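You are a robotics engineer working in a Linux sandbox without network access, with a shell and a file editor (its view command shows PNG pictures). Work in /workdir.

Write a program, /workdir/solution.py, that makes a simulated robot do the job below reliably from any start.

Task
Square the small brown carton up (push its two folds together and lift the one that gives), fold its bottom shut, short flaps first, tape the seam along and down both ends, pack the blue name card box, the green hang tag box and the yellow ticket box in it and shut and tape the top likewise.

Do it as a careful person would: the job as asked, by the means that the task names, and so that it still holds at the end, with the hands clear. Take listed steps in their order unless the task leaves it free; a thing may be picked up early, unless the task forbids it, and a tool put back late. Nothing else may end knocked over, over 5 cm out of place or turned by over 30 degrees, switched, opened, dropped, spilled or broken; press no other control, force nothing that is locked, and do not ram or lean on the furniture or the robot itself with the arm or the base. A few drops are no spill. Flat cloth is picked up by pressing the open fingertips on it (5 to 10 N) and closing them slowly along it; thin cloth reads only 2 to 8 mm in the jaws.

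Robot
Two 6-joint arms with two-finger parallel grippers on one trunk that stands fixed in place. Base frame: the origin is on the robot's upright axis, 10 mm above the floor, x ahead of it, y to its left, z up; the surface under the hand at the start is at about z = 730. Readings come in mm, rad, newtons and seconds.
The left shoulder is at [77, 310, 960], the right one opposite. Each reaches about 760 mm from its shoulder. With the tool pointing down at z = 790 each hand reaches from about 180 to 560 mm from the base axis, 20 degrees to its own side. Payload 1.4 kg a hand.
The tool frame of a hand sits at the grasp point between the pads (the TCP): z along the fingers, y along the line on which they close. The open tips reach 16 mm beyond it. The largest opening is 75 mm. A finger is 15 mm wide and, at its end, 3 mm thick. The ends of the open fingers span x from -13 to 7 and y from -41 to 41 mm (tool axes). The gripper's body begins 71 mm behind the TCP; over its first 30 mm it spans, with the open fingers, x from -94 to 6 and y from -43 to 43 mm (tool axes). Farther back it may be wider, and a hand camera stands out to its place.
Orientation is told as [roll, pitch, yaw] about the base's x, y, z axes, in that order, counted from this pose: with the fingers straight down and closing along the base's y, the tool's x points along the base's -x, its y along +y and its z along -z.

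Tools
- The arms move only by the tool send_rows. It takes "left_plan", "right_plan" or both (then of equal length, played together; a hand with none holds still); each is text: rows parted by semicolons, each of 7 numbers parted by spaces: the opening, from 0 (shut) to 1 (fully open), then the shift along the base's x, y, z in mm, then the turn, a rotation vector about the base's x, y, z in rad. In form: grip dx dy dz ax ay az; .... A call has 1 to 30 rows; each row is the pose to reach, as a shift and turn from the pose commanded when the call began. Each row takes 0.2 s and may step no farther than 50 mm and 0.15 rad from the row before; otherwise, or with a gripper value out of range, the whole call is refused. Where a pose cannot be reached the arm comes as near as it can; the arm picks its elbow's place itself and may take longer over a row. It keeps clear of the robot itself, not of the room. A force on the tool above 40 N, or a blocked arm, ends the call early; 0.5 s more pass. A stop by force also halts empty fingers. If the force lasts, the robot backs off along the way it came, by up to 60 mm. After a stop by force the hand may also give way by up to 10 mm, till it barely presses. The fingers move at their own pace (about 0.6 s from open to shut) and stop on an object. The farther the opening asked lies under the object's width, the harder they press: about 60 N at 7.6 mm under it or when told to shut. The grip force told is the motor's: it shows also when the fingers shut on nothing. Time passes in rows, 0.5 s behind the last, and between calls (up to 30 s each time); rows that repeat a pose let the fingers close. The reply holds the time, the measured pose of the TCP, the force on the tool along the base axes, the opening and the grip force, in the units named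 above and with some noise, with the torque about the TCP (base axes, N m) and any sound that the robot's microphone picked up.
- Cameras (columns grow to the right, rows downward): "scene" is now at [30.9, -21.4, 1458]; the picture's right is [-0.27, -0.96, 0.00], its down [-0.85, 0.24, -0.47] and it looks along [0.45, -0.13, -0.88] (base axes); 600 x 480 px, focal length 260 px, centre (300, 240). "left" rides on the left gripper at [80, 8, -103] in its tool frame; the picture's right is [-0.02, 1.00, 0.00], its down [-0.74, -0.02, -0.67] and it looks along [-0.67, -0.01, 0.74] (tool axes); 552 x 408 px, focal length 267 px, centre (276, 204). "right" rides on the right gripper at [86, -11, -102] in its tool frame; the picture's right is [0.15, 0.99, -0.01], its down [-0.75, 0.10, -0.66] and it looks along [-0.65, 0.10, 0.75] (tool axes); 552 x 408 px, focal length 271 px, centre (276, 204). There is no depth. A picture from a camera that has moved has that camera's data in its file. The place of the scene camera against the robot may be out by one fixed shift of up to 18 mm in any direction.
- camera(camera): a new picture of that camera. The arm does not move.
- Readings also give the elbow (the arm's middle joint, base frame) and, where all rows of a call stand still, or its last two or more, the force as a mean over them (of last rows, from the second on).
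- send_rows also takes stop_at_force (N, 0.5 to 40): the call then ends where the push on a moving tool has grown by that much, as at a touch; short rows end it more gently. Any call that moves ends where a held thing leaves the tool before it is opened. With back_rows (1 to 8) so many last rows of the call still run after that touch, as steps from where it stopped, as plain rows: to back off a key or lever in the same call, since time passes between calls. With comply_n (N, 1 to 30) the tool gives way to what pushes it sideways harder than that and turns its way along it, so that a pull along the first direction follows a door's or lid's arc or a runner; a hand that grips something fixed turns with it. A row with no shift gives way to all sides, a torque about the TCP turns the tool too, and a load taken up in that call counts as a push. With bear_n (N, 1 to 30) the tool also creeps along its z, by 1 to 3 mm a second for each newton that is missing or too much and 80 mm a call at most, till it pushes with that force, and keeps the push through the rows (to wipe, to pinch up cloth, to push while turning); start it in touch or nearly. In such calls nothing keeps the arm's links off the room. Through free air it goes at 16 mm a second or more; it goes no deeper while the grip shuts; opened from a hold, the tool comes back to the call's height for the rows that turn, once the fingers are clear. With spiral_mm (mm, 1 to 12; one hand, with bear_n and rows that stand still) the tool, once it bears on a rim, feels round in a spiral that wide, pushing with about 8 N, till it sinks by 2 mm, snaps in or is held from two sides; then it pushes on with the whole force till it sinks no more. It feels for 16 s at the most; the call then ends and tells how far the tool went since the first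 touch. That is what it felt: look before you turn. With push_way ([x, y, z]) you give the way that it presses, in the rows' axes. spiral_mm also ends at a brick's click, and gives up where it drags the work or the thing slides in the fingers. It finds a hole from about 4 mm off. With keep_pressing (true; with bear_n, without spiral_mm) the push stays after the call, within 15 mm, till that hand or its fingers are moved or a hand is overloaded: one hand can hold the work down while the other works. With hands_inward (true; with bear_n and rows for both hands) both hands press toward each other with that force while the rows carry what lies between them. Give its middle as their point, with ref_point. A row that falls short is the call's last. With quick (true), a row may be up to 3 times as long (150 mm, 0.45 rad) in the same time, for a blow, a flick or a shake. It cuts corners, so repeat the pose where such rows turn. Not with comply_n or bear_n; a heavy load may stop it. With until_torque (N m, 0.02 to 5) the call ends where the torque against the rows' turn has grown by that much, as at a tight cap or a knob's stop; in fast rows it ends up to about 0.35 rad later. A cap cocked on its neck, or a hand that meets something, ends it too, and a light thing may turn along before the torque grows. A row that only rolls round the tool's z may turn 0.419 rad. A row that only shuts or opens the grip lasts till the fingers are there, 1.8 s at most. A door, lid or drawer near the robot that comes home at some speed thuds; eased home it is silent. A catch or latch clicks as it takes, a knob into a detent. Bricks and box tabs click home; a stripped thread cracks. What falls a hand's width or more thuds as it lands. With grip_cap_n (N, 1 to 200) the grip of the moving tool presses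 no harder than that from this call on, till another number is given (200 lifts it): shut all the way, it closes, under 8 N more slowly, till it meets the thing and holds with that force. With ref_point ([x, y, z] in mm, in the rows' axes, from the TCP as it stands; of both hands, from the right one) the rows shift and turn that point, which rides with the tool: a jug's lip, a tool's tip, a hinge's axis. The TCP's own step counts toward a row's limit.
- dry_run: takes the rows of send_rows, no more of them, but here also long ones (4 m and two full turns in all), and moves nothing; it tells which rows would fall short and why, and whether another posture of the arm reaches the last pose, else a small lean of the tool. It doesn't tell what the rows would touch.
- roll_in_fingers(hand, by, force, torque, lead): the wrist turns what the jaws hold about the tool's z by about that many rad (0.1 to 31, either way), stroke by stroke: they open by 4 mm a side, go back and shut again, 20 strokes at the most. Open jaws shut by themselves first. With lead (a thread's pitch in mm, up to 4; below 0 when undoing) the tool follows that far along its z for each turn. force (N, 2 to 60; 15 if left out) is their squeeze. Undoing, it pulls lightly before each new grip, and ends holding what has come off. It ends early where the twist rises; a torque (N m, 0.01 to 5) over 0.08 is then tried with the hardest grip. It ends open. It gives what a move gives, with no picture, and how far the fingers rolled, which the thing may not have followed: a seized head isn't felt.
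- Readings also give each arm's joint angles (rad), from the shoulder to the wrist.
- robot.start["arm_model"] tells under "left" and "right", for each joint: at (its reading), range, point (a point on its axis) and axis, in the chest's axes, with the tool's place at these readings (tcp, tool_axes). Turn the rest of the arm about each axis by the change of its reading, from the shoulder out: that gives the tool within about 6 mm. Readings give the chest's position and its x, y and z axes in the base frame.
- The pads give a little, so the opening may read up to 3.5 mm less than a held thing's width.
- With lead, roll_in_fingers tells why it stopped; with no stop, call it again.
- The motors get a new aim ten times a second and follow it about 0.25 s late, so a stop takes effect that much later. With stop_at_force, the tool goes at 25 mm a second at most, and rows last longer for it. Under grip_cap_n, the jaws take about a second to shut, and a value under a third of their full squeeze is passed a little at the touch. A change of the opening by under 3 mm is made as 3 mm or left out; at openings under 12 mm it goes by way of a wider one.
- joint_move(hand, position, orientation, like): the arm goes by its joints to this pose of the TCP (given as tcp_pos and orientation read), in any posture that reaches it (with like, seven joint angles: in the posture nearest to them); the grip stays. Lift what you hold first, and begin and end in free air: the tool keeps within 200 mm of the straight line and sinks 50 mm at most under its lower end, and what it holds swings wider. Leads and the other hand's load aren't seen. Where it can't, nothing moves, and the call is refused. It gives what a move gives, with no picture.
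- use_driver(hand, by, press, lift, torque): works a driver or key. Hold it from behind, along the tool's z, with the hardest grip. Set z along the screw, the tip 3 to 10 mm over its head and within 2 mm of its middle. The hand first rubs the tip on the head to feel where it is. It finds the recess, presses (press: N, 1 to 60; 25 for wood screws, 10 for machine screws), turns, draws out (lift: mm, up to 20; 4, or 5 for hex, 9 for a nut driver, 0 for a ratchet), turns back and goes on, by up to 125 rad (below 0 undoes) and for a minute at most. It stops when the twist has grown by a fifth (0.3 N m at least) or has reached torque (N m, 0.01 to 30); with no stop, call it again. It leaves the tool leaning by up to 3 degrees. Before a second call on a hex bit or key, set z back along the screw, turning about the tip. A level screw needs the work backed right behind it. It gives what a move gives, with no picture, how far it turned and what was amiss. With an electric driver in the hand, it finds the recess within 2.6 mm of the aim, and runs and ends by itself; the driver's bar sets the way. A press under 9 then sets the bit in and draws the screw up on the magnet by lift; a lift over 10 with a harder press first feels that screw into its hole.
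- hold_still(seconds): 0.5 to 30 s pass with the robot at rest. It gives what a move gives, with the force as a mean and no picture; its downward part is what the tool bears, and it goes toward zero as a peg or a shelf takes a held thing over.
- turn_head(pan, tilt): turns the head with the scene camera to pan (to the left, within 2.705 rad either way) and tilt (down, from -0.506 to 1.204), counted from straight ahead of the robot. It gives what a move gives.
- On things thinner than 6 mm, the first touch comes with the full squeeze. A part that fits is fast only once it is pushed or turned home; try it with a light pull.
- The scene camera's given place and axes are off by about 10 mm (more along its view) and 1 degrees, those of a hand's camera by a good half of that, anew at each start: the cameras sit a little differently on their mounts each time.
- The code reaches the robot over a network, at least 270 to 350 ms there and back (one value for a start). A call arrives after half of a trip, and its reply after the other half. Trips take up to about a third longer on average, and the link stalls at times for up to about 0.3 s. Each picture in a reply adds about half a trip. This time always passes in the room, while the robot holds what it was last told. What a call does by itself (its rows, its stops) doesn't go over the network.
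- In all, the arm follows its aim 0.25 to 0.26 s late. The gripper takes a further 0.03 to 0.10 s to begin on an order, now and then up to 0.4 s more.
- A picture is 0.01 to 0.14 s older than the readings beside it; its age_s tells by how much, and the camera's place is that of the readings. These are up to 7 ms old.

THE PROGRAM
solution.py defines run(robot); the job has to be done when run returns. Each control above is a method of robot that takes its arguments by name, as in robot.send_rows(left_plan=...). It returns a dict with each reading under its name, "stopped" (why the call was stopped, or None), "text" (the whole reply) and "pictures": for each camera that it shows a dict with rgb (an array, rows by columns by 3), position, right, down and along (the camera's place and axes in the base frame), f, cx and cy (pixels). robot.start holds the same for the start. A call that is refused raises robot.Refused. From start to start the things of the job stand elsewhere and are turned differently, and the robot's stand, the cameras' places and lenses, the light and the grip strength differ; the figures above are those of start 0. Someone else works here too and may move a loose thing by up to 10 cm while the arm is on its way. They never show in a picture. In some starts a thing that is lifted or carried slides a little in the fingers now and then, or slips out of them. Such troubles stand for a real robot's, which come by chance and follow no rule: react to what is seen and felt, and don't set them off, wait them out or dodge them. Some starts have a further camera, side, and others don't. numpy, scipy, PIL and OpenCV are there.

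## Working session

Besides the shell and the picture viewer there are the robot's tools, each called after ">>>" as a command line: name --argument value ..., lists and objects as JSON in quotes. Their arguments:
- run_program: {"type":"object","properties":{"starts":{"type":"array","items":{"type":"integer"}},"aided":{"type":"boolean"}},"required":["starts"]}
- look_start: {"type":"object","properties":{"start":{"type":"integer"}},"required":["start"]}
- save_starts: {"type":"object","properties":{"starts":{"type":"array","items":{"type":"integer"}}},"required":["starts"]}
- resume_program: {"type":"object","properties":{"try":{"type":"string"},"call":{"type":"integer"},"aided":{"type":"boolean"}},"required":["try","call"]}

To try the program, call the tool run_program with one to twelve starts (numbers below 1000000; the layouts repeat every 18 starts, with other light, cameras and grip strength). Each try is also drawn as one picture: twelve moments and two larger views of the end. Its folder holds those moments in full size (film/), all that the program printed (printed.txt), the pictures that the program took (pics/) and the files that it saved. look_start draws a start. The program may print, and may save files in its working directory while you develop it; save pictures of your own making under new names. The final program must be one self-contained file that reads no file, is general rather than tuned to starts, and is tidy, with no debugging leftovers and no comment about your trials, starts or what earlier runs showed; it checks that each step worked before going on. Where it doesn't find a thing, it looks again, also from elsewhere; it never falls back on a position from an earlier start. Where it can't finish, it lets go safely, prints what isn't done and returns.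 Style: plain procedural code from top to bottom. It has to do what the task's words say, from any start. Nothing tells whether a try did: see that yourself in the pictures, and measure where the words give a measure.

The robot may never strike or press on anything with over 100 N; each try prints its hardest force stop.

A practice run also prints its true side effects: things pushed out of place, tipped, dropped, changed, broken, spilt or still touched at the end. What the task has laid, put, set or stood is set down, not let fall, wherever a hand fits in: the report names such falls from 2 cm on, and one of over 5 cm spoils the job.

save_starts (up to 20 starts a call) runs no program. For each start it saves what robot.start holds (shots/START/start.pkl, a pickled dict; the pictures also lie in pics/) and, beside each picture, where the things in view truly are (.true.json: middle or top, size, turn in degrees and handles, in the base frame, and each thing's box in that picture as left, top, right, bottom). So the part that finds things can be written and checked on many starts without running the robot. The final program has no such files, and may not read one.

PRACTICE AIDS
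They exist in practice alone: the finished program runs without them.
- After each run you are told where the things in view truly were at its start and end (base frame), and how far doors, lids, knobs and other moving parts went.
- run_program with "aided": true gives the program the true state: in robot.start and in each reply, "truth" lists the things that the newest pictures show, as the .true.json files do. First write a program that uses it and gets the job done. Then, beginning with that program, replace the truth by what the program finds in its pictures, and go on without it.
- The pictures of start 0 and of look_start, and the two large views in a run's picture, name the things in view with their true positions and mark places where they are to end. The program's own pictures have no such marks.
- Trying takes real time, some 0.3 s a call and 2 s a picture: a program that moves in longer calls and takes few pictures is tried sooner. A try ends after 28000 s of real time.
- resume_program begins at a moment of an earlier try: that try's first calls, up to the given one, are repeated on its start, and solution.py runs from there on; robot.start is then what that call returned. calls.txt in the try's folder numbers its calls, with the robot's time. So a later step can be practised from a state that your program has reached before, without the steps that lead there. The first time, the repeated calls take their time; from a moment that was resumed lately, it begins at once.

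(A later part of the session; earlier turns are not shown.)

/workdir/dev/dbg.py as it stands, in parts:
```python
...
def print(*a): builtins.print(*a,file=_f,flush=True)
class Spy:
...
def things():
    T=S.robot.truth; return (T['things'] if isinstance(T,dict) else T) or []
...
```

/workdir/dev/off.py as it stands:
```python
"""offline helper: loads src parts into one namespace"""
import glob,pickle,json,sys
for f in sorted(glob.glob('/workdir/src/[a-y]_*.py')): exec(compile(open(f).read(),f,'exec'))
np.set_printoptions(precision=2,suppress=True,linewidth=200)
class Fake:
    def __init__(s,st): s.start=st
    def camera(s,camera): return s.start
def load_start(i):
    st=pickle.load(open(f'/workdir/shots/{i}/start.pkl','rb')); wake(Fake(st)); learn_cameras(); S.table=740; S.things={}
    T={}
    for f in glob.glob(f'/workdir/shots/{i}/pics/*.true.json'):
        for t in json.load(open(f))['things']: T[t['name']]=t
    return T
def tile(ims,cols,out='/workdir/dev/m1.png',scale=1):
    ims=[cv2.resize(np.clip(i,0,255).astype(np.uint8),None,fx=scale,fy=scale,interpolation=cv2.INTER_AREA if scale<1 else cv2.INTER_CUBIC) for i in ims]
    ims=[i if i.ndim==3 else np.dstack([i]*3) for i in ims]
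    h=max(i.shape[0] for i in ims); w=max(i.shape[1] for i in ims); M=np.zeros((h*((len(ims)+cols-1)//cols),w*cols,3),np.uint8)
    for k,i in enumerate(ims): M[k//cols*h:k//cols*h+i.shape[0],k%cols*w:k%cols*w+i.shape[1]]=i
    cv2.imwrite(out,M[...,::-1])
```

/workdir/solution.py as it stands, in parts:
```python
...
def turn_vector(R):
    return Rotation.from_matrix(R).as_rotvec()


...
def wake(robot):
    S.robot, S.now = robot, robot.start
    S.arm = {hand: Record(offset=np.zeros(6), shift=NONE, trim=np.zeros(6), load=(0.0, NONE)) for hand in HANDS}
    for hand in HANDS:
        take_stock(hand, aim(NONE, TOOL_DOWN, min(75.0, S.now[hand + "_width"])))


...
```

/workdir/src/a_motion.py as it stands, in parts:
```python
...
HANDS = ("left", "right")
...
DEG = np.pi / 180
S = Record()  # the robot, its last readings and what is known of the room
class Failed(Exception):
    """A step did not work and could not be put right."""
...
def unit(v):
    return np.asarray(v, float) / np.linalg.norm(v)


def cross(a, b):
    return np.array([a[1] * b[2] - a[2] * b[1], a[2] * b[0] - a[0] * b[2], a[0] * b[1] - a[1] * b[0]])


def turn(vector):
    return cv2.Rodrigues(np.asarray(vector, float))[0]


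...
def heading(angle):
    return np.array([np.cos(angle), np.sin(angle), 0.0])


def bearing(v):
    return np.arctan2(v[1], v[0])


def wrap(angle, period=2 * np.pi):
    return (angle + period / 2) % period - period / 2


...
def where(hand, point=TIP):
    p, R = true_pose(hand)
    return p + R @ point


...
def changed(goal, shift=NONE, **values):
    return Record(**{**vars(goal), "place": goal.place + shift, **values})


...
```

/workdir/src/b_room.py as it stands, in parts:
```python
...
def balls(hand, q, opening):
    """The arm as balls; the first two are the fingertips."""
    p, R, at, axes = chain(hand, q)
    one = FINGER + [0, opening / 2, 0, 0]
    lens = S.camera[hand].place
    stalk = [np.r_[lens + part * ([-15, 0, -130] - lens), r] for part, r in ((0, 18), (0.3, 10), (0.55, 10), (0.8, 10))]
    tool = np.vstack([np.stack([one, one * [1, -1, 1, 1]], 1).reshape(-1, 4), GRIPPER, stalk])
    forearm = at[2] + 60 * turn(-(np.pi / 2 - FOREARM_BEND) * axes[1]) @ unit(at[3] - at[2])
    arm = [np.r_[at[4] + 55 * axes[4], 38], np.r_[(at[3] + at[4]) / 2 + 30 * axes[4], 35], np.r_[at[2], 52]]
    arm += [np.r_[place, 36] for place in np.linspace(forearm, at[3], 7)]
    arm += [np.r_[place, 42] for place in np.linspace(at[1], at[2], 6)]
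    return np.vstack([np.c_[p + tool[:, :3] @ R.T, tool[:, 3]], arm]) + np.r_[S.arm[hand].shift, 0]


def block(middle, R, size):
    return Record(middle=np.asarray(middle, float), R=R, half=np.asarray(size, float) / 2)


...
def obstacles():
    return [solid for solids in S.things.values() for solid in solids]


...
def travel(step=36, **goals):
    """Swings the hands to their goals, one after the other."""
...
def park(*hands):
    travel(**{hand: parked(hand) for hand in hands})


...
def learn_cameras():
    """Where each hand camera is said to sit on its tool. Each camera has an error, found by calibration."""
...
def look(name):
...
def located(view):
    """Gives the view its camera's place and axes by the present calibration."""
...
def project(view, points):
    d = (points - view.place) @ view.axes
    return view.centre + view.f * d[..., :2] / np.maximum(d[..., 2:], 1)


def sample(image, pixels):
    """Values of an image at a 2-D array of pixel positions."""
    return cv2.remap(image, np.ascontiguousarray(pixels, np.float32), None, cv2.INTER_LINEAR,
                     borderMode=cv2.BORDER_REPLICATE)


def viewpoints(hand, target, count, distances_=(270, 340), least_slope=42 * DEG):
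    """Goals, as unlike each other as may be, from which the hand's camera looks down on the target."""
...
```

View /workdir/dev/m1.png

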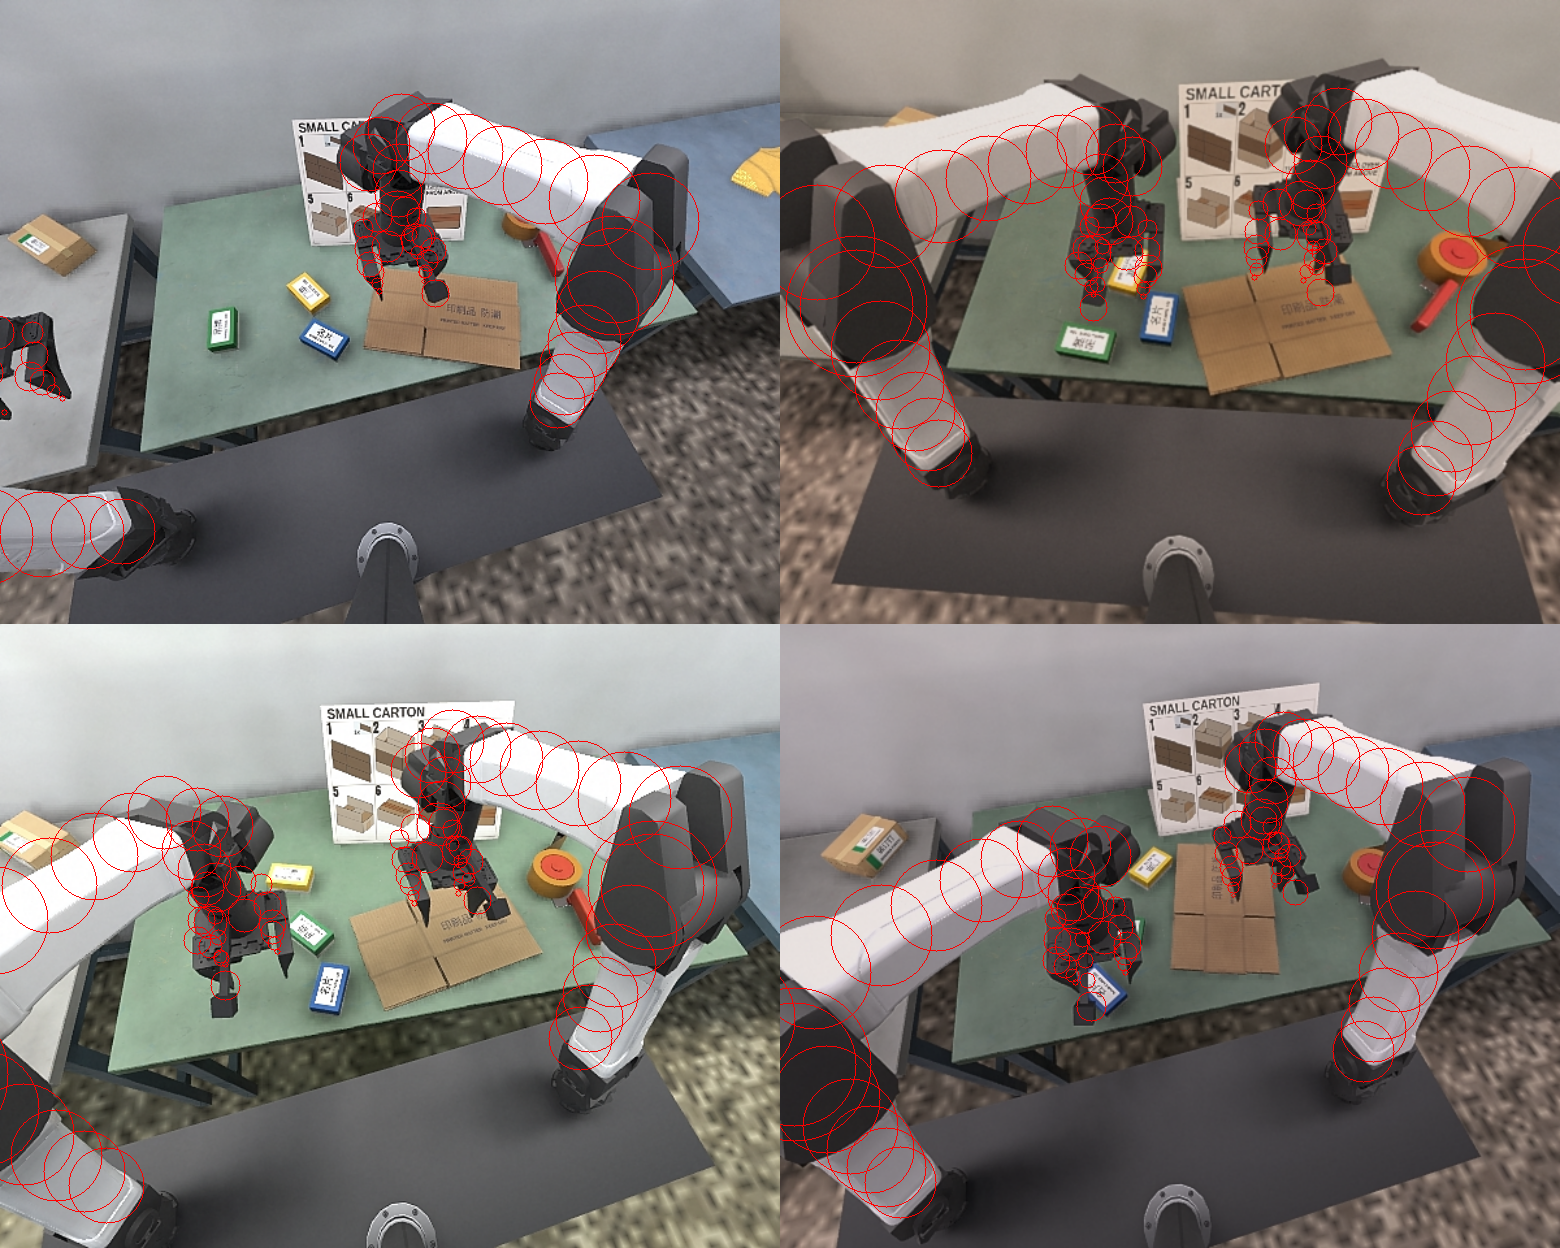

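```bash
cd /workdir; python3 - <<'E'
s=open('/workdir/src/b_room.py').read()
s=s.replace("""np.r_[at[2], 52]]
    arm += [np.r_[place, 36] for place in np.linspace(forearm, at[3], 7)]""","""np.r_[at[2], 55],
           np.r_[forearm, 52], np.r_[at[3], 44]]
    arm += [np.r_[place, 38] for place in np.linspace(forearm, at[3], 7)[1:-1]]""")
open('/workdir/src/b_room.py','w').write(s)
E
cat > src/c_sight.py <<'E'

# ---------------------------------------------------------------- fitting outlines to pictures

CORNERS = np.array([[a, b, c] for a in (-1, 1) for b in (-1, 1) for c in (-1, 1)], float)
EDGES = [(axis, np.insert([a, b], axis, 0.0)) for axis in range(3) for a in (-1.0, 1.0) for b in (-1.0, 1.0)]
BASE_PLATE = block([0, 0, 860], np.eye(3), [330, 1100, 20])


def corners(solid):
    return solid.middle + (CORNERS * solid.half) @ solid.R.T


def in_sight(view, points, margin=6):
    """Which points lie in the picture and are not hidden by the robot."""
    pixels = project(view, points)
    rays = points - view.place
    length = np.linalg.norm(rays, axis=-1)
    seen = (rays @ view.axes[:, 2] > 40) & (pixels > 3).all(-1) & (pixels < np.array(view.rgb.shape[1::-1]) - 4).all(-1)
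    for ball in np.vstack(view.arms):
        d = ball[:3] - view.place
        if d @ d > 75 ** 2:
            along = rays @ d / length
            seen &= (along < 0) | (along > length + ball[3]) | (d @ d - along ** 2 > (ball[3] + margin) ** 2)
    if view.place[2] > 880:
        seen &= view.place[0] + rays[..., 0] * np.minimum(1, (view.place[2] - 870) / np.maximum(-rays[..., 2], 1)) > 168
    return seen


def silhouette(view, solids):
    mask = np.zeros(view.rgb.shape[:2], np.uint8)
    for solid in solids:
        pixels = np.clip(project(view, corners(solid)), -3000, 3000)
        cv2.fillConvexPoly(mask, cv2.convexHull(np.round(pixels * 16).astype(np.int32)), 1, shift=4)
    return mask.astype(np.float32)


def outline(view, solids, spacing=6):
    """Points on the visible outline of the solids: solid's number, place in its axes, pixel, outward normal."""
    number, local, normals = [], [], []
    for i, solid in enumerate(solids):
        eye = (view.place - solid.middle) @ solid.R
        for axis, signs in EDGES:
            if np.sum(signs * eye > solid.half) == 1 and solid.half[axis] > 6:
                count = max(2, int(2 * solid.half[axis] / spacing))
                points = signs + np.outer(np.linspace(-1, 1, count + 2)[1:-1], np.eye(3)[axis])
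                out = cross(np.eye(3)[axis], signs * solid.half - eye)
                out = (solid.R @ out * np.sign(out @ signs)) @ view.axes
                number += [i] * count
                local += list(points)
                normals += [unit(out[:2])] * count
    number, local, normals = np.array(number), np.array(local), np.array(normals)
    points = placed(solids, number, local)
    pixels = project(view, points)
    beside = sample(silhouette(view, solids), pixels[:, None] + normals[:, None] * np.array([[2], [3.5], [6]]))
    keep = (beside.max(1) < 0.5) & in_sight(view, points)
    return number[keep], local[keep], pixels[keep], normals[keep]


def placed(solids, number, local):
    middle, R, half = (np.array([getattr(solid, key) for solid in solids])[number] for key in ("middle", "R", "half"))
    return middle + np.einsum("nij,nj->ni", R, local * half)


def warmth(view):
    """High on brown card; about zero on the table and on anything grey."""
    if not hasattr(view, "warmth"):
        rgb = cv2.GaussianBlur(view.rgb, (0, 0), 0.7) + 12
        view.warmth = np.log(rgb[..., 0] / rgb[..., 2]) * 0.75 + np.log(rgb[..., 0] / rgb[..., 1]) * 0.25
    return view.warmth


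def match_outline(view, solids, radius, signal):
    """For each outline point, the place nearby where the signal falls most steeply outward."""
    number, local, pixels, normals = outline(view, solids)
    if not len(number):
        return Record(number=number, local=local, pixels=pixels, normals=normals, expected=0)
    steps = np.arange(-radius - 3, radius + 3.1, 0.5)
    line = pixels[:, None] + normals[:, None] * steps[:, None]
    tangent = normals[:, None, ::-1] * [1, -1]
    profile = np.mean([sample(signal(view), line + k * tangent) for k in (-1.5, 0, 1.5)], 0)
    fall = -ndimage.gaussian_filter1d(profile, 2, axis=1, order=1)[:, 5:-5] * 7
    steps = steps[5:-5]
    best = 1 + (fall * (1 - 0.4 * (steps / radius) ** 2))[:, 1:-1].argmax(1)
    a, b, c = (fall[np.arange(len(best)), best + k] for k in (-1, 0, 1))
    good = (b > 0.12) & (b >= a) & (b >= c)
    found = pixels + normals * (steps[best] + 0.25 * (c - a) / np.maximum(2 * b - a - c, 1e-6))[:, None]
    return Record(number=number[good], local=local[good], pixels=found[good], normals=normals[good],
                  expected=len(number))


def fit(views, model, start, spread, radii, signal=warmth):
    """Parameters, near the start, at which model(parameters) has the outline that the views show.

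    Also gives the share of the outline that is found where the model has it."""
    start, spread = np.array(start, float), np.array(spread, float)

    def misses(z):
        solids = model(start + z * spread)
        return np.concatenate([np.sum((project(view, placed(solids, m.number, m.local)) - m.pixels) * m.normals, 1)
                               for view, m in zip(views, matches)])

    z = np.zeros(len(start))
    for radius in radii:
        solids = model(start + z * spread)
        matches = [match_outline(view, solids, radius, signal) for view in views]
        miss = misses(z)
        slope = np.column_stack([(misses(z + 0.01 * e) - miss) / 0.01 for e in np.eye(len(z))])
        change = np.zeros(len(z))
        for scale in np.linspace(radius, max(0.5, radius / 5), 6):
            weight = 1 / (1 + ((miss + slope @ change) / scale) ** 2) / (1.5 + scale) ** 2
            change = -np.linalg.solve(slope.T * weight @ slope + np.eye(len(z)), slope.T @ (weight * miss) + z)
        z = z + change
    return start + z * spread, np.sum(np.abs(misses(z)) < 1.5) / max(1, sum(m.expected for m in matches))


# ---------------------------------------------------------------- the carton's shape
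# Carton axes: x along the long walls, y from the front wall to the back wall, z toward the bottom flaps.

LENGTH, WIDTH, BOARD, FLAP = 220.0, 140.0, 3.5, 70.5
LONG_HALF, SHORT_HALF = 45.5, 42.0  # half the height of a long wall, of a short wall
FLAT = 2 * DEG
BOTTOM, TOP = 0, 1


def carton_axes(carton):
    return turn(carton.yaw * Z) @ turn((1 - carton.turns) * np.pi / 2 * X)


def panels(carton):
    """The carton resting on the table: for front, right, back and left in turn the wall, bottom flap and top flap."""
    a, b = LENGTH / 2 * X, WIDTH / 2 * heading(carton.shear)
    hinges = [-a - b, a - b, a + b, b - a, -a - b]
    parts = []
    for k in range(4):
        along, middle = unit(hinges[k + 1] - hinges[k]), (hinges[k] + hinges[k + 1]) / 2
        inward = cross(Z, along)
        middle = middle - BOARD / 2 * inward
        length, half = (WIDTH, SHORT_HALF) if k % 2 else (LENGTH, LONG_HALF)
        parts.append((middle, np.column_stack([along, inward, Z]), [length, BOARD, 2 * half]))
        for end, up in ((BOTTOM, Z), (TOP, -Z)):
            out = np.cos(carton.flaps[end, k]) * up + np.sin(carton.flaps[end, k]) * inward
            parts.append((middle + half * up + FLAP / 2 * out, np.column_stack([along, cross(out, along), out]),
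                          [length - 5, BOARD, FLAP]))
    R = carton_axes(carton)
    solids = [block(R @ middle, R @ axes, size) for middle, axes, size in parts]
    bearing_parts = solids if carton.turns % 2 else solids[::3]
    origin = np.r_[carton.place[:2], S.table - min(corners(solid)[:, 2].min() for solid in bearing_parts)]
    return [block(origin + solid.middle, solid.R, 2 * solid.half) for solid in solids]


def carton_with(carton, **values):
    return Record(**{**vars(carton), **values})


def keep_carton(carton):
    S.carton, S.things["carton"] = carton, panels(carton)


# ---------------------------------------------------------------- finding things on the table

CELL = 3.0
MAP = np.stack(np.meshgrid(np.arange(110, 960, CELL), np.arange(-900, 620, CELL), indexing="ij"), -1)


def top_view(view, height):
    """The picture laid out on a level plane: red and blue against green (logs, grey is 0), brightness, and sight."""
    points = np.dstack([MAP, np.full(MAP.shape[:2], height)])
    rgb = sample(view.rgb, project(view, points)) / S.grey + 2
    return Record(red=np.log(rgb[..., 0] / rgb[..., 1]), blue=np.log(rgb[..., 2] / rgb[..., 1]), light=rgb[..., 1],
                  seen=in_sight(view, points, 4))


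def best_place(layers, yaws, allowed=True):
    """Where a pattern fits best. layers: pairs of a map and a function that gives the pattern's weight at (x, y)."""
    best = -np.inf, None, None
    reach = max(size for _, _, size in layers)
    x, y = np.meshgrid(*[CELL * np.arange(-int(reach / CELL), int(reach / CELL) + 1)] * 2, indexing="ij")
    for yaw in yaws:
        u, v = np.cos(yaw) * x + np.sin(yaw) * y, np.cos(yaw) * y - np.sin(yaw) * x
        score = 0
        for image, pattern, _ in layers:
            weight = pattern(u, v).astype(np.float32)
            score = score + cv2.filter2D(image.astype(np.float32), -1, weight / weight.sum(),
                                         borderType=cv2.BORDER_CONSTANT) / len(layers)
        score = np.where(allowed, score, -9)
        cell = np.unravel_index(score.argmax(), score.shape)
        if score[cell] > best[0]:
            best = score[cell], np.r_[MAP[cell], 0], yaw
    return best


def patch(x0, x1, y0, y1):
    return lambda x, y: (x > x0) & (x < x1) & (y > y0) & (y < y1)


def is_table(top):
    return top.seen & (top.red < -0.08) & (top.red > -0.33) & (top.blue < -0.02) & (top.blue > -0.33)


def is_card(top):
    return top.seen & (top.red > 0.1) & (top.red < 0.33) & (top.blue < -0.18) & (top.blue > -0.6)


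def find_table(view):
    """Takes grey from the robot's base plate, then finds the table's top and the leaflet that stands on it."""
    plate = np.array([[[x, y, 866] for x in (90, 110, 130) for y in (-130, -90, 60, 100)]], float)
    S.grey = np.median(sample(view.rgb, project(view, plate))[0], 0)
    S.grey /= S.grey[1]
    top = top_view(view, S.table)
    parts, count = ndimage.label(ndimage.binary_opening(is_table(top), iterations=3))
    if not count:
        raise Failed("the table is not seen")
    sizes = np.bincount(parts.ravel())[1:]
    green = np.isin(parts, 1 + np.flatnonzero(sizes > 0.08 * sizes.max()))
    hull = cv2.convexHull(np.argwhere(green)[:, ::-1].astype(np.int32))
    S.inland = CELL * ndimage.distance_transform_edt(cv2.fillConvexPoly(np.zeros(green.shape, np.uint8), hull, 1))
    paper = top.seen & (top.red > -0.06) & (S.inland > 0)
    white = paper & (top.red < 0.09) & (np.abs(top.blue) < 0.14) & (top.light > 0.85 * np.median(top.light[green]))
    score, foot, yaw = best_place([(white, patch(0, 22, -210, 210), 250),
                                   (-1.0 * white, patch(-25, 0, -210, 210), 250),
                                   (paper - 1.0 * is_table(top), patch(0, 110, -210, 210), 250)],
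                                  np.arange(-40, 41, 2) * DEG, MAP[..., 0] > 450)
    if score < 0.25:
        raise Failed("the leaflet is not seen")
    R = turn(yaw * Z)
    slant = R @ turn(LEAFLET_LEAN * Y)
    foot[2] = S.table
    S.things["leaflet"] = [block(foot + slant @ [10, 0, 145], slant, [30, 440, 290]),
                           block(foot + R @ [145, 0, 130], R, [100, 440, 260])]


LEAFLET_LEAN = 20 * DEG


def find_flat_carton(view):
    """The flat carton's place, and its turn but for half a circle."""
    top = top_view(view, S.table + 9)
    score, middle, yaw = best_place([(is_card(top) - 1.0 * is_table(top), patch(-180, 180, -116, 116), 220)],
                                    np.arange(-180, 0, 3) * DEG, S.inland > 30)
    if score < 0.45:
        return None
    return Record(place=middle, yaw=yaw, shear=FLAT, flaps=np.zeros((2, 4)), turns=0)


def refit_carton(views, carton, radii=(8, 5, 3, 2), shear=0.0, flaps=0.0, moved=15):
    """The carton as the views show it; shear and flaps tell how far those angles may have changed."""
    def with_values(v):
        return carton_with(carton, place=np.r_[v[:2], 0], yaw=v[2], shear=v[3], flaps=v[4:].reshape(2, 4))

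    values, share = fit(views, lambda v: panels(with_values(v)),
                        np.r_[carton.place[:2], carton.yaw, carton.shear, carton.flaps.ravel()],
                        np.r_[moved, moved, moved / 150, shear, np.broadcast_to(flaps, (2, 4)).ravel()], radii)
    return with_values(values), share


def slot_darkness(views, carton):
    """How dark the slots between the upper layer's flaps are, where this turn of the flat carton has them."""
    along = heading(carton.yaw)
    rows = np.array([[carton.place + (S.table + 12) * Z + x * along + y * cross(Z, along) for x in np.arange(-56, -23, 2)]
                     for y in (-105, -90, -75, -60, 60, 75, 90, 105)])
    dips = []
    for view in views:
        light = sample(view.rgb[..., 0], project(view, rows))[in_sight(view, rows).all(1)]
        dips += list(1 - light.min(1) / np.median(light, 1))
    return np.median(dips) if dips else 0


def right_way_round(views, carton):
    return max((carton, carton_with(carton, yaw=wrap(carton.yaw + np.pi))), key=lambda c: slot_darkness(views, c))


def calibrate(views, carton):
    """Fits the joints' offsets, the cameras' errors and the table's height to views of the flat carton."""
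    arm_spread = np.r_[np.array([0.4, 0.4, 0.4, 2.5, 2.5, 2.5]) * DEG, 7, 7, 7, 3.5, 3.5, 3.5, [0.4 * DEG] * 3]

    def model(v):
        S.table, S.camera["scene"].error = v[3], v[4:10]
        for hand, part in zip(HANDS, (v[10:25], v[25:40])):
            S.arm[hand].offset, S.arm[hand].shift, S.camera[hand].error = part[:6], part[6:9], part[9:]
        for view in views:
            located(view)
        keep_carton(carton_with(carton, place=np.r_[v[:2], 0], yaw=v[2]))
        return S.things["carton"]

    return fit(views, model, np.r_[carton.place[:2], carton.yaw, 740, np.zeros(36)],
               np.r_[20, 20, 0.1, 12, 8, 8, 10, [0.8 * DEG] * 3, arm_spread, arm_spread],
               (45, 35, 25, 16, 10, 6, 4, 3, 2))[1]

E
cat > dev/t2.py <<'E'
exec(open('/workdir/dev/off.py').read())
import time
ims=[]
def draw(im,v,solids,col=(255,0,0),k=1):
    for s in solids:
        cv2.polylines(im,[cv2.convexHull(np.round(((project(v,corners(s))+0.5)*k-0.5)*16).astype(np.int32))],True,col,1,cv2.LINE_AA,4)
for i in range(18):
    T=load_start(i); v=look('scene'); t=time.time()
    try: find_table(v)
    except Failed as e: print(i,e)
    c=find_flat_carton(v); L=T.get('leaflet'); b=S.things.get('leaflet')
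    if c: c,sh=refit_carton([v],c); c=right_way_round([v],c); keep_carton(c)
    print(i,round(time.time()-t,1),c and (c.place.round(),round(c.yaw/DEG),round(sh,2)),T['small brown carton inside']['yaw'],b and ((b[1].middle-48*b[1].R[:,0]).round(),round(bearing(b[1].R[:,0])/DEG-90)),L and (L['centre'],L['yaw']))
    im=v.rgb.astype(np.uint8).copy(); draw(im,v,obstacles()); ims.append(im[30:350,80:560])
tile(ims,5,scale=0.66)
E
python3 dev/t2.py 2>&1 | sed 's/array//g;s/np.float64//g'
```

```text
0 1.0 (([ 356., -243.,    0.]), -113, (0.46)) -114.0 (([ 700., -197.,  870.]), -102) ([718.0, -192.0, 863.0], -102.0)
1 1.0 (([ 432., -164.,    0.]), -73, (0.51)) -74.0 (([ 885., -135.,  870.]), -90) None
2 1.0 (([ 385., -200.,    0.]), -75, (0.39)) -75.0 (([ 707., -206.,  870.]), -84) ([680.0, -180.0, 866.0], -84.0)
3 the leaflet is not seen
3 1.0 (([509., -52.,   0.]), 19, (0.44)) 18.0 None None
4 the leaflet is not seen
4 1.1 (([ 311., -224.,    0.]), -92, (0.46)) -93.0 None ([698.0, -227.0, 870.0], -92.0)
5 the leaflet is not seen
5 1.0 None -49.0 None None
6 1.0 (([ 362., -213.,    0.]), -83, (0.57)) -83.0 (([ 716., -182.,  870.]), -84) ([712.0, -190.0, 875.0], -84.0)
7 1.0 None -102.0 (([ 857., -257.,  870.]), -100) None
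8 1.0 (([ 391., -181.,    0.]), -83, (0.23)) -82.0 (([704., -76., 870.]), -80) ([681.0, -78.0, 871.0], -79.0)
9 1.0 (([ 382., -291.,    0.]), -94, (0.46)) -93.0 (([ 810., -369.,  870.]), -90) None
10 1.0 (([346., -45.,   0.]), 163, (0.54)) 164.0 (([704.,  -7., 870.]), -80) None
11 1.0 (([ 381., -238.,    0.]), -86, (0.57)) -85.0 (([ 744., -290.,  870.]), -104) None
12 1.0 (([ 461., -316.,    0.]), -97, (0.32)) -97.0 (([ 756., -276.,  870.]), -90) ([703.0, -302.0, 865.0], -92.0)
13 1.0 (([ 319., -283.,    0.]), -67, (0.39)) -65.0 (([ 753., -360.,  870.]), -90) ([696.0, -351.0, 873.0], -93.0)
14 1.0 (([ 499., -339.,    0.]), -116, (0.59)) -115.0 (([ 843., -318.,  870.]), -90) None
15 1.0 (([ 494., -261.,    0.]), -16, (0.44)) -18.0 (([ 837., -375.,  870.]), -92) None
16 1.0 (([ 427., -230.,    0.]), -86, (0.45)) -85.0 (([ 860., -119.,  870.]), -84) None
17 1.0 (([ 408., -220.,    0.]), -98, (0.68)) -98.0 (([ 744., -237.,  870.]), -110) ([720.0, -277.0, 869.0], -111.0)
```

```bash
cd /workdir
cat > dev/e7.py <<'E'
def run(robot):
    robot=Spy(robot); wake(robot); VERB[0]=0; learn_cameras(); S.table=740; S.things={'leaflet':[block([720,-200,870],np.eye(3),[200,900,270])]}
    T={}; V=[]
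    def see(n,tag):
        v=look(n); V.append((tag,Record(**{**vars(v),'rgb':v.rgb.astype(np.uint8)}))); T.update({t['name']:t for t in things()}); return v
    for h in HANDS: S.arm[h].goal.opening=0
    park(*HANDS); S.now=robot.turn_head(pan=-0.15,tilt=1.05)
    v=see('scene','scene')
    try:
        find_table(v); c=find_flat_carton(v); keep_carton(c)
        for h in HANDS:
            for g in viewpoints(h,c.place+S.table*Z,7): travel(**{h:g}); see(h,'cal')
            names=[n for n in T if ('gun' if h=='right' else 'box') in n]
            for n in names:
                for g in viewpoints(h,np.array(T[n]['centre']),2 if h=='right' else 1,(240,300)): travel(**{h:g}); see(h,n)
            park(h)
    finally:
        pickle.dump((V,T,S.camera),open('views.pkl','wb'))
E
cat src/[a-y]_*.py dev/dbg.py dev/e7.py > solution.py
cat > dev/fake.py <<'E'
"""dry executor: ideal robot, start pictures only"""
import pickle,sys,time,os
os.makedirs('/tmp/fk',exist_ok=True); os.chdir('/tmp/fk')
exec(compile(open('/workdir/solution.py').read(),'solution.py','exec'))
class Ideal:
    class Refused(Exception): pass
    def __init__(s,st): s.start=st; s.n=dict(st); s.t=0
    def camera(s,camera): return s.start
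    def turn_head(s,**k): return s.n
    def hold_still(s,**k): return s.n
    def send_rows(s,**k):
        s.n=dict(s.n)
        for h in HANDS:
            if h+'_plan' in k:
                r=np.array([[float(x) for x in a.split()] for a in k[h+'_plan'].split(';')]); z=np.vstack([np.zeros(7),r])
                st=np.linalg.norm(np.diff(z[:,1:4],axis=0),axis=1).max(); an=max(np.linalg.norm(turn_vector(turn(b[4:])@turn(a[4:]).T)) for a,b in zip(z,z[1:]))
                if st>50 or an>0.15: builtins.print('TOO BIG',h,st,an)
                s.n[h+'_tcp_pos']=s.n[h+'_tcp_pos']+r[-1,1:4]; s.n[h+'_width']=75*r[-1,0]
                s.n[h+'_orientation']=Rotation.from_matrix(turn(r[-1,4:])@Rotation.from_euler('xyz',s.n[h+'_orientation']).as_matrix()).as_euler('xyz')
        s.t+=0.85+0.2*len(r); s.n['time_s']=round(s.t,1); s.n['text']=''; s.n['stopped']=None; return s.n
r=Ideal(pickle.load(open('/workdir/shots/%s/start.pkl'%sys.argv[1],'rb'))); t=time.time(); run(r); builtins.print('sim',r.t,'cpu',time.time()-t)
E
python3 dev/fake.py 14
```

```text
sim 74.39999999999999 cpu 1.3356692790985107
```

>>> run_program --starts '[1,3,5,10,13,14]' --aided true

```text
start 1: the program ran to its end; ended at 109 s after 45 calls; force stops 0; side effects: none; picture: runs/017_start1/film.png
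truly, at the start (base frame, mm): blue name card box middle [674.0, 186.0, 747.0], turned -142.0 degrees; small brown carton inside top [379.0, -122.0, 805.0], turned -74.0 degrees; green hang tag box middle [417.0, 88.0, 747.0], turned -115.0 degrees; yellow ticket box middle [682.0, 11.0, 747.0], turned 146.0 degrees; small brown carton left bottom flap middle [331.0, -94.0, 740.0], turned to 0.0 degrees (shut 90.0, open 0.0); small brown carton front bottom flap middle [339.0, -134.0, 733.0], turned to 0.0 degrees (shut 90.0, open 0.0); small brown carton left wall middle [405.0, -72.0, 740.0], turned to 2.0 degrees (shut 90.0, open 0.0); small brown carton back bottom flap middle [378.0, -268.0, 742.0], turned to 0.0 degrees (shut 90.0, open 0.0); small brown carton back wall middle [456.0, -245.0, 742.0], turned to 178.0 degrees (shut 90.0, open 0.0); small brown carton left top flap middle [480.0, -50.0, 740.0], turned to 0.0 degrees (shut 90.0, open 0.0); small brown carton front top flap middle [495.0, -87.0, 733.0], turned to 0.0 degrees (shut 90.0, open 0.0); small brown carton back top flap middle [534.0, -222.0, 742.0], turned to 0.0 degrees (shut 90.0, open 0.0); pink sample pad middle [356.0, 848.0, 747.0], turned -87.0 degrees; purple sample pad middle [441.0, 852.0, 747.0], turned -87.0 degrees; pad rest middle [483.0, 854.0, 738.0], turned -87.0 degrees; green sample pad middle [525.0, 856.0, 747.0], turned -87.0 degrees
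truly, at the end (base frame, mm): small brown carton middle [417.0, -110.0, 733.0], turned -74.0 degrees; blue name card box middle [674.0, 186.0, 747.0], turned -142.0 degrees; small brown carton inside top [379.0, -122.0, 805.0], turned -74.0 degrees; green hang tag box middle [417.0, 88.0, 747.0], turned -115.0 degrees; yellow ticket box middle [682.0, 11.0, 747.0], turned 146.0 degrees; small brown carton back bottom flap middle [378.0, -268.0, 742.0], turned to 0.0 degrees (shut 90.0, open 0.0); small brown carton back wall middle [456.0, -245.0, 742.0], turned to 178.0 degrees (shut 90.0, open 0.0)
truly, parts that move: small brown carton left bottom flap turns from 90 (shut) to 0 (open) degrees: 0 at the start, 0 to 0 on the way, 0 at the end; small brown carton front bottom flap turns from 90 (shut) to 0 (open) degrees: 0 at the start, 0 to 0 on the way, 0 at the end; small brown carton left wall turns from 90 (shut) to 0 (open) degrees: 2 at the start, 2 to 2 on the way, 2 at the end; small brown carton back bottom flap turns from 90 (shut) to 0 (open) degrees: 0 at the start, 0 to 0 on the way, 0 at the end; small brown carton back wall turns from 90 (shut) to 0 (open) degrees: 178 at the start, 178 to 178 on the way, 178 at the end; small brown carton left top flap turns from 90 (shut) to 0 (open) degrees: 0 at the start, 0 to 0 on the way, 0 at the end; small brown carton front top flap turns from 90 (shut) to 0 (open) degrees: 0 at the start, 0 to 0 on the way, 0 at the end; small brown carton back top flap turns from 90 (shut) to 0 (open) degrees: 0 at the start, 0 to 0 on the way, 0 at the end

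start 3: the program ran to its end; ended at 106 s after 45 calls; force stops 0; side effects: none; picture: runs/017_start3/film.png
truly, at the start (base frame, mm): small brown carton middle [438.0, -61.0, 740.0], turned 18.0 degrees; blue name card box middle [524.0, 152.0, 756.0], turned 93.0 degrees; small brown carton inside top [450.0, -98.0, 812.0], turned 18.0 degrees; green hang tag box middle [353.0, 124.0, 756.0], turned 104.0 degrees; yellow ticket box middle [678.0, 163.0, 756.0], turned -123.0 degrees; small brown carton left wall middle [400.0, -73.0, 747.0], turned to 2.0 degrees (shut 90.0, open 0.0); small brown carton left top flap middle [376.0, 1.0, 747.0], turned to 0.0 degrees (shut 90.0, open 0.0); small brown carton left bottom flap middle [423.0, -147.0, 747.0], turned to 0.0 degrees (shut 90.0, open 0.0); small brown carton front top flap middle [413.0, 17.0, 740.0], turned to 0.0 degrees (shut 90.0, open 0.0); small brown carton front bottom flap middle [463.0, -138.0, 740.0], turned to 0.0 degrees (shut 90.0, open 0.0); small brown carton back wall middle [571.0, -18.0, 749.0], turned to 178.0 degrees (shut 90.0, open 0.0); small brown carton back top flap middle [546.0, 60.0, 749.0], turned to 0.0 degrees (shut 90.0, open 0.0); small brown carton back bottom flap middle [596.0, -95.0, 749.0], turned to 0.0 degrees (shut 90.0, open 0.0)
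truly, at the end (base frame, mm): blue name card box middle [524.0, 152.0, 756.0], turned 93.0 degrees; small brown carton inside top [450.0, -98.0, 812.0], turned 18.0 degrees; green hang tag box middle [353.0, 124.0, 756.0], turned 104.0 degrees; yellow ticket box middle [678.0, 163.0, 756.0], turned -123.0 degrees
truly, parts that move: small brown carton left wall turns from 90 (shut) to 0 (open) degrees: 2 at the start, 2 to 2 on the way, 2 at the end; small brown carton left top flap turns from 90 (shut) to 0 (open) degrees: 0 at the start, 0 to 0 on the way, 0 at the end; small brown carton left bottom flap turns from 90 (shut) to 0 (open) degrees: 0 at the start, 0 to 0 on the way, 0 at the end; small brown carton front top flap turns from 90 (shut) to 0 (open) degrees: 0 at the start, 0 to 0 on the way, 0 at the end; small brown carton front bottom flap turns from 90 (shut) to 0 (open) degrees: 0 at the start, 0 to 0 on the way, 0 at the end; small brown carton back wall turns from 90 (shut) to 0 (open) degrees: 178 at the start, 178 to 178 on the way, 178 at the end; small brown carton back top flap turns from 90 (shut) to 0 (open) degrees: 0 at the start, 0 to 0 on the way, 0 at the end; small brown carton back bottom flap turns from 90 (shut) to 0 (open) degrees: 0 at the start, 0 to 0 on the way, 0 at the end

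start 5: the program ran to its end; ended at 105 s after 46 calls; force stops 0; side effects: none; picture: runs/017_start5/film.png
truly, at the start (base frame, mm): small brown carton middle [422.0, -135.0, 738.0], turned -49.0 degrees; blue name card box middle [534.0, 209.0, 753.0], turned 8.0 degrees; small brown carton inside top [392.0, -161.0, 810.0], turned -49.0 degrees; green hang tag box middle [350.0, 74.0, 753.0], turned -4.0 degrees; yellow ticket box middle [378.0, 202.0, 753.0], turned 178.0 degrees; small brown carton left bottom flap middle [337.0, -155.0, 744.0], turned to 0.0 degrees (shut 90.0, open 0.0); small brown carton left wall middle [396.0, -105.0, 744.0], turned to 2.0 degrees (shut 90.0, open 0.0); small brown carton front bottom flap middle [360.0, -188.0, 738.0], turned to 0.0 degrees (shut 90.0, open 0.0); small brown carton left top flap middle [454.0, -54.0, 744.0], turned to 0.0 degrees (shut 90.0, open 0.0); small brown carton front top flap middle [483.0, -82.0, 738.0], turned to 0.0 degrees (shut 90.0, open 0.0); small brown carton back bottom flap middle [451.0, -294.0, 747.0], turned to 0.0 degrees (shut 90.0, open 0.0); small brown carton back wall middle [513.0, -241.0, 747.0], turned to 178.0 degrees (shut 90.0, open 0.0); small brown carton back top flap middle [575.0, -188.0, 747.0], turned to 0.0 degrees (shut 90.0, open 0.0)
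truly, at the end (base frame, mm): small brown carton middle [422.0, -135.0, 738.0], turned -49.0 degrees; blue name card box middle [534.0, 209.0, 753.0], turned 8.0 degrees; small brown carton inside top [392.0, -161.0, 810.0], turned -49.0 degrees; green hang tag box middle [350.0, 74.0, 753.0], turned -4.0 degrees; yellow ticket box middle [378.0, 202.0, 753.0], turned 178.0 degrees; red tape gun middle [467.0, -510.0, 765.0], turned -39.0 degrees; small brown carton back bottom flap middle [451.0, -294.0, 747.0], turned to 0.0 degrees (shut 90.0, open 0.0); small brown carton front bottom flap middle [360.0, -188.0, 738.0], turned to 0.0 degrees (shut 90.0, open 0.0)
truly, parts that move: small brown carton left bottom flap turns from 90 (shut) to 0 (open) degrees: 0 at the start, 0 to 0 on the way, 0 at the end; small brown carton left wall turns from 90 (shut) to 0 (open) degrees: 2 at the start, 2 to 2 on the way, 2 at the end; small brown carton front bottom flap turns from 90 (shut) to 0 (open) degrees: 0 at the start, 0 to 0 on the way, 0 at the end; small brown carton left top flap turns from 90 (shut) to 0 (open) degrees: 0 at the start, 0 to 0 on the way, 0 at the end; small brown carton front top flap turns from 90 (shut) to 0 (open) degrees: 0 at the start, 0 to 0 on the way, 0 at the end; small brown carton back bottom flap turns from 90 (shut) to 0 (open) degrees: 0 at the start, 0 to 0 on the way, 0 at the end; small brown carton back wall turns from 90 (shut) to 0 (open) degrees: 178 at the start, 178 to 178 on the way, 178 at the end; small brown carton back top flap turns from 90 (shut) to 0 (open) degrees: 0 at the start, 0 to 0 on the way, 0 at the end

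start 10: the program crashed; ended at 47 s after 19 calls; force stops 0; side effects: none; picture: runs/017_start10/film.png
truly, at the start (base frame, mm): blue name card box middle [427.0, 174.0, 753.0], turned -113.0 degrees; small brown carton inside top [425.0, -19.0, 808.0], turned 164.0 degrees; green hang tag box middle [230.0, 212.0, 753.0], turned 32.0 degrees; yellow ticket box middle [344.0, 302.0, 753.0], turned -26.0 degrees; small brown carton back wall middle [280.0, -19.0, 745.0], turned to 178.0 degrees (shut 90.0, open 0.0); small brown carton back top flap middle [258.0, -98.0, 745.0], turned to 0.0 degrees (shut 90.0, open 0.0); small brown carton back bottom flap middle [302.0, 59.0, 745.0], turned to 0.0 degrees (shut 90.0, open 0.0); small brown carton front top flap middle [393.0, -135.0, 737.0], turned to 0.0 degrees (shut 90.0, open 0.0); small brown carton left wall middle [453.0, -68.0, 743.0], turned to 2.0 degrees (shut 90.0, open 0.0); small brown carton front bottom flap middle [437.0, 21.0, 737.0], turned to 0.0 degrees (shut 90.0, open 0.0); small brown carton left top flap middle [433.0, -142.0, 743.0], turned to 0.0 degrees (shut 90.0, open 0.0); small brown carton left bottom flap middle [474.0, 7.0, 743.0], turned to 0.0 degrees (shut 90.0, open 0.0)
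truly, at the end (base frame, mm): small brown carton middle [415.0, -57.0, 737.0], turned 164.0 degrees; blue name card box middle [427.0, 174.0, 753.0], turned -113.0 degrees; small brown carton inside top [425.0, -19.0, 808.0], turned 164.0 degrees; green hang tag box middle [230.0, 212.0, 753.0], turned 32.0 degrees; small brown carton back bottom flap middle [302.0, 59.0, 745.0], turned to 0.0 degrees (shut 90.0, open 0.0); small brown carton back wall middle [280.0, -19.0, 745.0], turned to 178.0 degrees (shut 90.0, open 0.0); small brown carton back top flap middle [258.0, -98.0, 745.0], turned to 0.0 degrees (shut 90.0, open 0.0); small brown carton front bottom flap middle [437.0, 21.0, 737.0], turned to 0.0 degrees (shut 90.0, open 0.0); small brown carton left bottom flap middle [474.0, 7.0, 743.0], turned to 0.0 degrees (shut 90.0, open 0.0); small brown carton left wall middle [453.0, -68.0, 743.0], turned to 2.0 degrees (shut 90.0, open 0.0); small brown carton front top flap middle [393.0, -135.0, 737.0], turned to 0.0 degrees (shut 90.0, open 0.0); small brown carton left top flap middle [433.0, -142.0, 743.0], turned to 0.0 degrees (shut 90.0, open 0.0); red tape gun middle [459.0, -450.0, 764.0], turned -61.0 degrees; leaflet middle [693.0, 11.0, 868.0], turned -83.0 degrees
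truly, parts that move: small brown carton back wall turns from 90 (shut) to 0 (open) degrees: 178 at the start, 178 to 178 on the way, 178 at the end; small brown carton back top flap turns from 90 (shut) to 0 (open) degrees: 0 at the start, 0 to 0 on the way, 0 at the end; small brown carton back bottom flap turns from 90 (shut) to 0 (open) degrees: 0 at the start, 0 to 0 on the way, 0 at the end; small brown carton front top flap turns from 90 (shut) to 0 (open) degrees: 0 at the start, 0 to 0 on the way, 0 at the end; small brown carton left wall turns from 90 (shut) to 0 (open) degrees: 2 at the start, 2 to 2 on the way, 2 at the end; small brown carton front bottom flap turns from 90 (shut) to 0 (open) degrees: 0 at the start, 0 to 0 on the way, 0 at the end; small brown carton left top flap turns from 90 (shut) to 0 (open) degrees: 0 at the start, 0 to 0 on the way, 0 at the end; small brown carton left bottom flap turns from 90 (shut) to 0 (open) degrees: 0 at the start, 0 to 0 on the way, 0 at the end
Traceback (most recent call last):
  File "solution.py", line 806, in run
    for g in viewpoints(h,c.place+S.table*Z,7): travel(**{h:g}); see(h,'cal')
                                                ~~~~~~^^^^^^^^^
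  File "solution.py", line 382, in travel
    raise Failed(f"the {hand} arm is held up on its way")
<run_path>.Failed: the left arm is held up on its way

start 13: the program crashed; ended at 37 s after 19 calls; force stops 0; side effects: none; picture: runs/017_start13/film.png
truly, at the start (base frame, mm): small brown carton middle [268.0, -211.0, 742.0], turned -65.0 degrees; blue name card box middle [500.0, -56.0, 756.0], turned -17.0 degrees; small brown carton inside top [232.0, -228.0, 814.0], turned -65.0 degrees; green hang tag box middle [214.0, 105.0, 756.0], turned -149.0 degrees; yellow ticket box middle [347.0, 18.0, 756.0], turned -123.0 degrees; small brown carton back wall middle [328.0, -338.0, 751.0], turned to 178.0 degrees (shut 90.0, open 0.0); small brown carton left wall middle [251.0, -175.0, 749.0], turned to 2.0 degrees (shut 90.0, open 0.0); small brown carton front top flap middle [342.0, -177.0, 742.0], turned to 0.0 degrees (shut 90.0, open 0.0); small brown carton back top flap middle [401.0, -303.0, 751.0], turned to 0.0 degrees (shut 90.0, open 0.0); small brown carton left top flap middle [321.0, -142.0, 749.0], turned to 0.0 degrees (shut 90.0, open 0.0); small brown carton front bottom flap middle [194.0, -246.0, 742.0], turned to 0.0 degrees (shut 90.0, open 0.0); small brown carton back bottom flap middle [254.0, -372.0, 751.0], turned to 0.0 degrees (shut 90.0, open 0.0); small brown carton left bottom flap middle [181.0, -208.0, 749.0], turned to 0.0 degrees (shut 90.0, open 0.0); leaflet middle [696.0, -351.0, 873.0], turned -93.0 degrees; red tape gun middle [385.0, -640.0, 770.0], turned 32.0 degrees
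truly, at the end (base frame, mm): blue name card box middle [500.0, -56.0, 756.0], turned -17.0 degrees; yellow ticket box middle [347.0, 18.0, 756.0], turned -123.0 degrees; small brown carton left wall middle [251.0, -175.0, 749.0], turned to 2.0 degrees (shut 90.0, open 0.0); small brown carton left top flap middle [321.0, -142.0, 749.0], turned to 0.0 degrees (shut 90.0, open 0.0); small brown carton front top flap middle [342.0, -177.0, 742.0], turned to 0.0 degrees (shut 90.0, open 0.0); small brown carton left bottom flap middle [181.0, -208.0, 749.0], turned to 0.0 degrees (shut 90.0, open 0.0); small brown carton front bottom flap middle [194.0, -246.0, 742.0], turned to 0.0 degrees (shut 90.0, open 0.0); small brown carton back wall middle [328.0, -338.0, 751.0], turned to 178.0 degrees (shut 90.0, open 0.0); small brown carton back top flap middle [401.0, -303.0, 751.0], turned to 0.0 degrees (shut 90.0, open 0.0); small brown carton back bottom flap middle [254.0, -372.0, 751.0], turned to 0.0 degrees (shut 90.0, open 0.0); red tape gun middle [385.0, -640.0, 770.0], turned 32.0 degrees
truly, parts that move: small brown carton back wall turns from 90 (shut) to 0 (open) degrees: 178 at the start, 178 to 178 on the way, 178 at the end; small brown carton left wall turns from 90 (shut) to 0 (open) degrees: 2 at the start, 2 to 2 on the way, 2 at the end; small brown carton front top flap turns from 90 (shut) to 0 (open) degrees: 0 at the start, 0 to 0 on the way, 0 at the end; small brown carton back top flap turns from 90 (shut) to 0 (open) degrees: 0 at the start, 0 to 0 on the way, 0 at the end; small brown carton left top flap turns from 90 (shut) to 0 (open) degrees: 0 at the start, 0 to 0 on the way, 0 at the end; small brown carton front bottom flap turns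 from 90 (shut) to 0 (open) degrees: 0 at the start, 0 to 0 on the way, 0 at the end; small brown carton back bottom flap turns from 90 (shut) to 0 (open) degrees: 0 at the start, 0 to 0 on the way, 0 at the end; small brown carton left bottom flap turns from 90 (shut) to 0 (open) degrees: 0 at the start, 0 to 0 on the way, 0 at the end
Traceback (most recent call last):
  File "solution.py", line 806, in run
    for g in viewpoints(h,c.place+S.table*Z,7): travel(**{h:g}); see(h,'cal')
                                                ~~~~~~^^^^^^^^^
  File "solution.py", line 382, in travel
    raise Failed(f"the {hand} arm is held up on its way")
<run_path>.Failed: the left arm is held up on its way

start 14: the program ran to its end; ended at 109 s after 42 calls; force stops 0; side effects: none; picture: runs/017_start14/film.png
truly, at the start (base frame, mm): blue name card box middle [530.0, -48.0, 767.0], turned 75.0 degrees; small brown carton inside top [495.0, -238.0, 822.0], turned -115.0 degrees; green hang tag box middle [654.0, 31.0, 767.0], turned -136.0 degrees; yellow ticket box middle [401.0, 11.0, 767.0], turned 100.0 degrees; small brown carton back bottom flap middle [399.0, -348.0, 759.0], turned to 0.0 degrees (shut 90.0, open 0.0); small brown carton front bottom flap middle [458.0, -220.0, 750.0], turned to 0.0 degrees (shut 90.0, open 0.0); small brown carton back wall middle [473.0, -381.0, 759.0], turned to 178.0 degrees (shut 90.0, open 0.0); small brown carton left bottom flap middle [478.0, -186.0, 756.0], turned to 0.0 degrees (shut 90.0, open 0.0); small brown carton left wall middle [548.0, -218.0, 756.0], turned to 2.0 degrees (shut 90.0, open 0.0); small brown carton back top flap middle [547.0, -415.0, 759.0], turned to 0.0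 degrees (shut 90.0, open 0.0); small brown carton front top flap middle [605.0, -288.0, 750.0], turned to 0.0 degrees (shut 90.0, open 0.0); small brown carton left top flap middle [619.0, -250.0, 756.0], turned to 0.0 degrees (shut 90.0, open 0.0)
truly, at the end (base frame, mm): blue name card box middle [530.0, -48.0, 767.0], turned 75.0 degrees; small brown carton inside top [495.0, -238.0, 822.0], turned -115.0 degrees; green hang tag box middle [654.0, 31.0, 767.0], turned -136.0 degrees; yellow ticket box middle [401.0, 11.0, 767.0], turned 100.0 degrees; small brown carton right bottom flap middle [386.0, -386.0, 753.0], turned to -0.0 degrees (shut 90.0, open 0.0); small brown carton back bottom flap middle [399.0, -348.0, 759.0], turned to 0.0 degrees (shut 90.0, open 0.0); small brown carton back wall middle [473.0, -381.0, 759.0], turned to 178.0 degrees (shut 90.0, open 0.0); small brown carton back top flap middle [547.0, -415.0, 759.0], turned to 0.0 degrees (shut 90.0, open 0.0)
truly, parts that move: small brown carton back bottom flap turns from 90 (shut) to 0 (open) degrees: 0 at the start, 0 to 0 on the way, 0 at the end; small brown carton front bottom flap turns from 90 (shut) to 0 (open) degrees: 0 at the start, 0 to 0 on the way, 0 at the end; small brown carton back wall turns from 90 (shut) to 0 (open) degrees: 178 at the start, 178 to 178 on the way, 178 at the end; small brown carton left bottom flap turns from 90 (shut) to 0 (open) degrees: 0 at the start, 0 to 0 on the way, 0 at the end; small brown carton left wall turns from 90 (shut) to 0 (open) degrees: 2 at the start, 2 to 2 on the way, 2 at the end; small brown carton back top flap turns from 90 (shut) to 0 (open) degrees: 0 at the start, 0 to 0 on the way, 0 at the end; small brown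 carton front top flap turns from 90 (shut) to 0 (open) degrees: 0 at the start, 0 to 0 on the way, 0 at the end; small brown carton left top flap turns from 90 (shut) to 0 (open) degrees: 0 at the start, 0 to 0 on the way, 0 at the end
```

```bash
cd /workdir; tail -n 5 runs/017_*/out.txt
```

```text
==> runs/017_start1/out.txt <==

==> runs/017_start10/out.txt <==
NOTE 17 None ["left hand out of reach, approached as far as the arm can: row 13 (row 13: the arm would meet the robot's body; short by 16.0 mm and 0.087 rad)"]
NOTE 18 None ["left hand out of reach, approached as far as the arm can: row 1 (row 1: the arm would meet the robot's body; short by 17.0 mm and 0.105 rad)"]
NOTE 19 None ["left hand out of reach, approached as far as the arm can: row 1 (row 1: the arm would meet the robot's body; short by 17.0 mm and 0.105 rad)"]

==> runs/017_start13/out.txt <==
NOTE 17 None ["left hand out of reach, approached as far as the arm can: row 6 (row 6: the arm would meet the robot's body; short by 12.0 mm and 0.052 rad)"]
NOTE 18 None ["left hand out of reach, approached as far as the arm can: row 1 (row 1: the arm would meet the robot's body; short by 22.0 mm and 0.035 rad)"]
NOTE 19 None ["left hand out of reach, approached as far as the arm can: row 1 (row 1: the arm would meet the robot's body; short by 24.0 mm and 0.035 rad)"]

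==> runs/017_start14/out.txt <==

==> runs/017_start3/out.txt <==

==> runs/017_start5/out.txt <==
```

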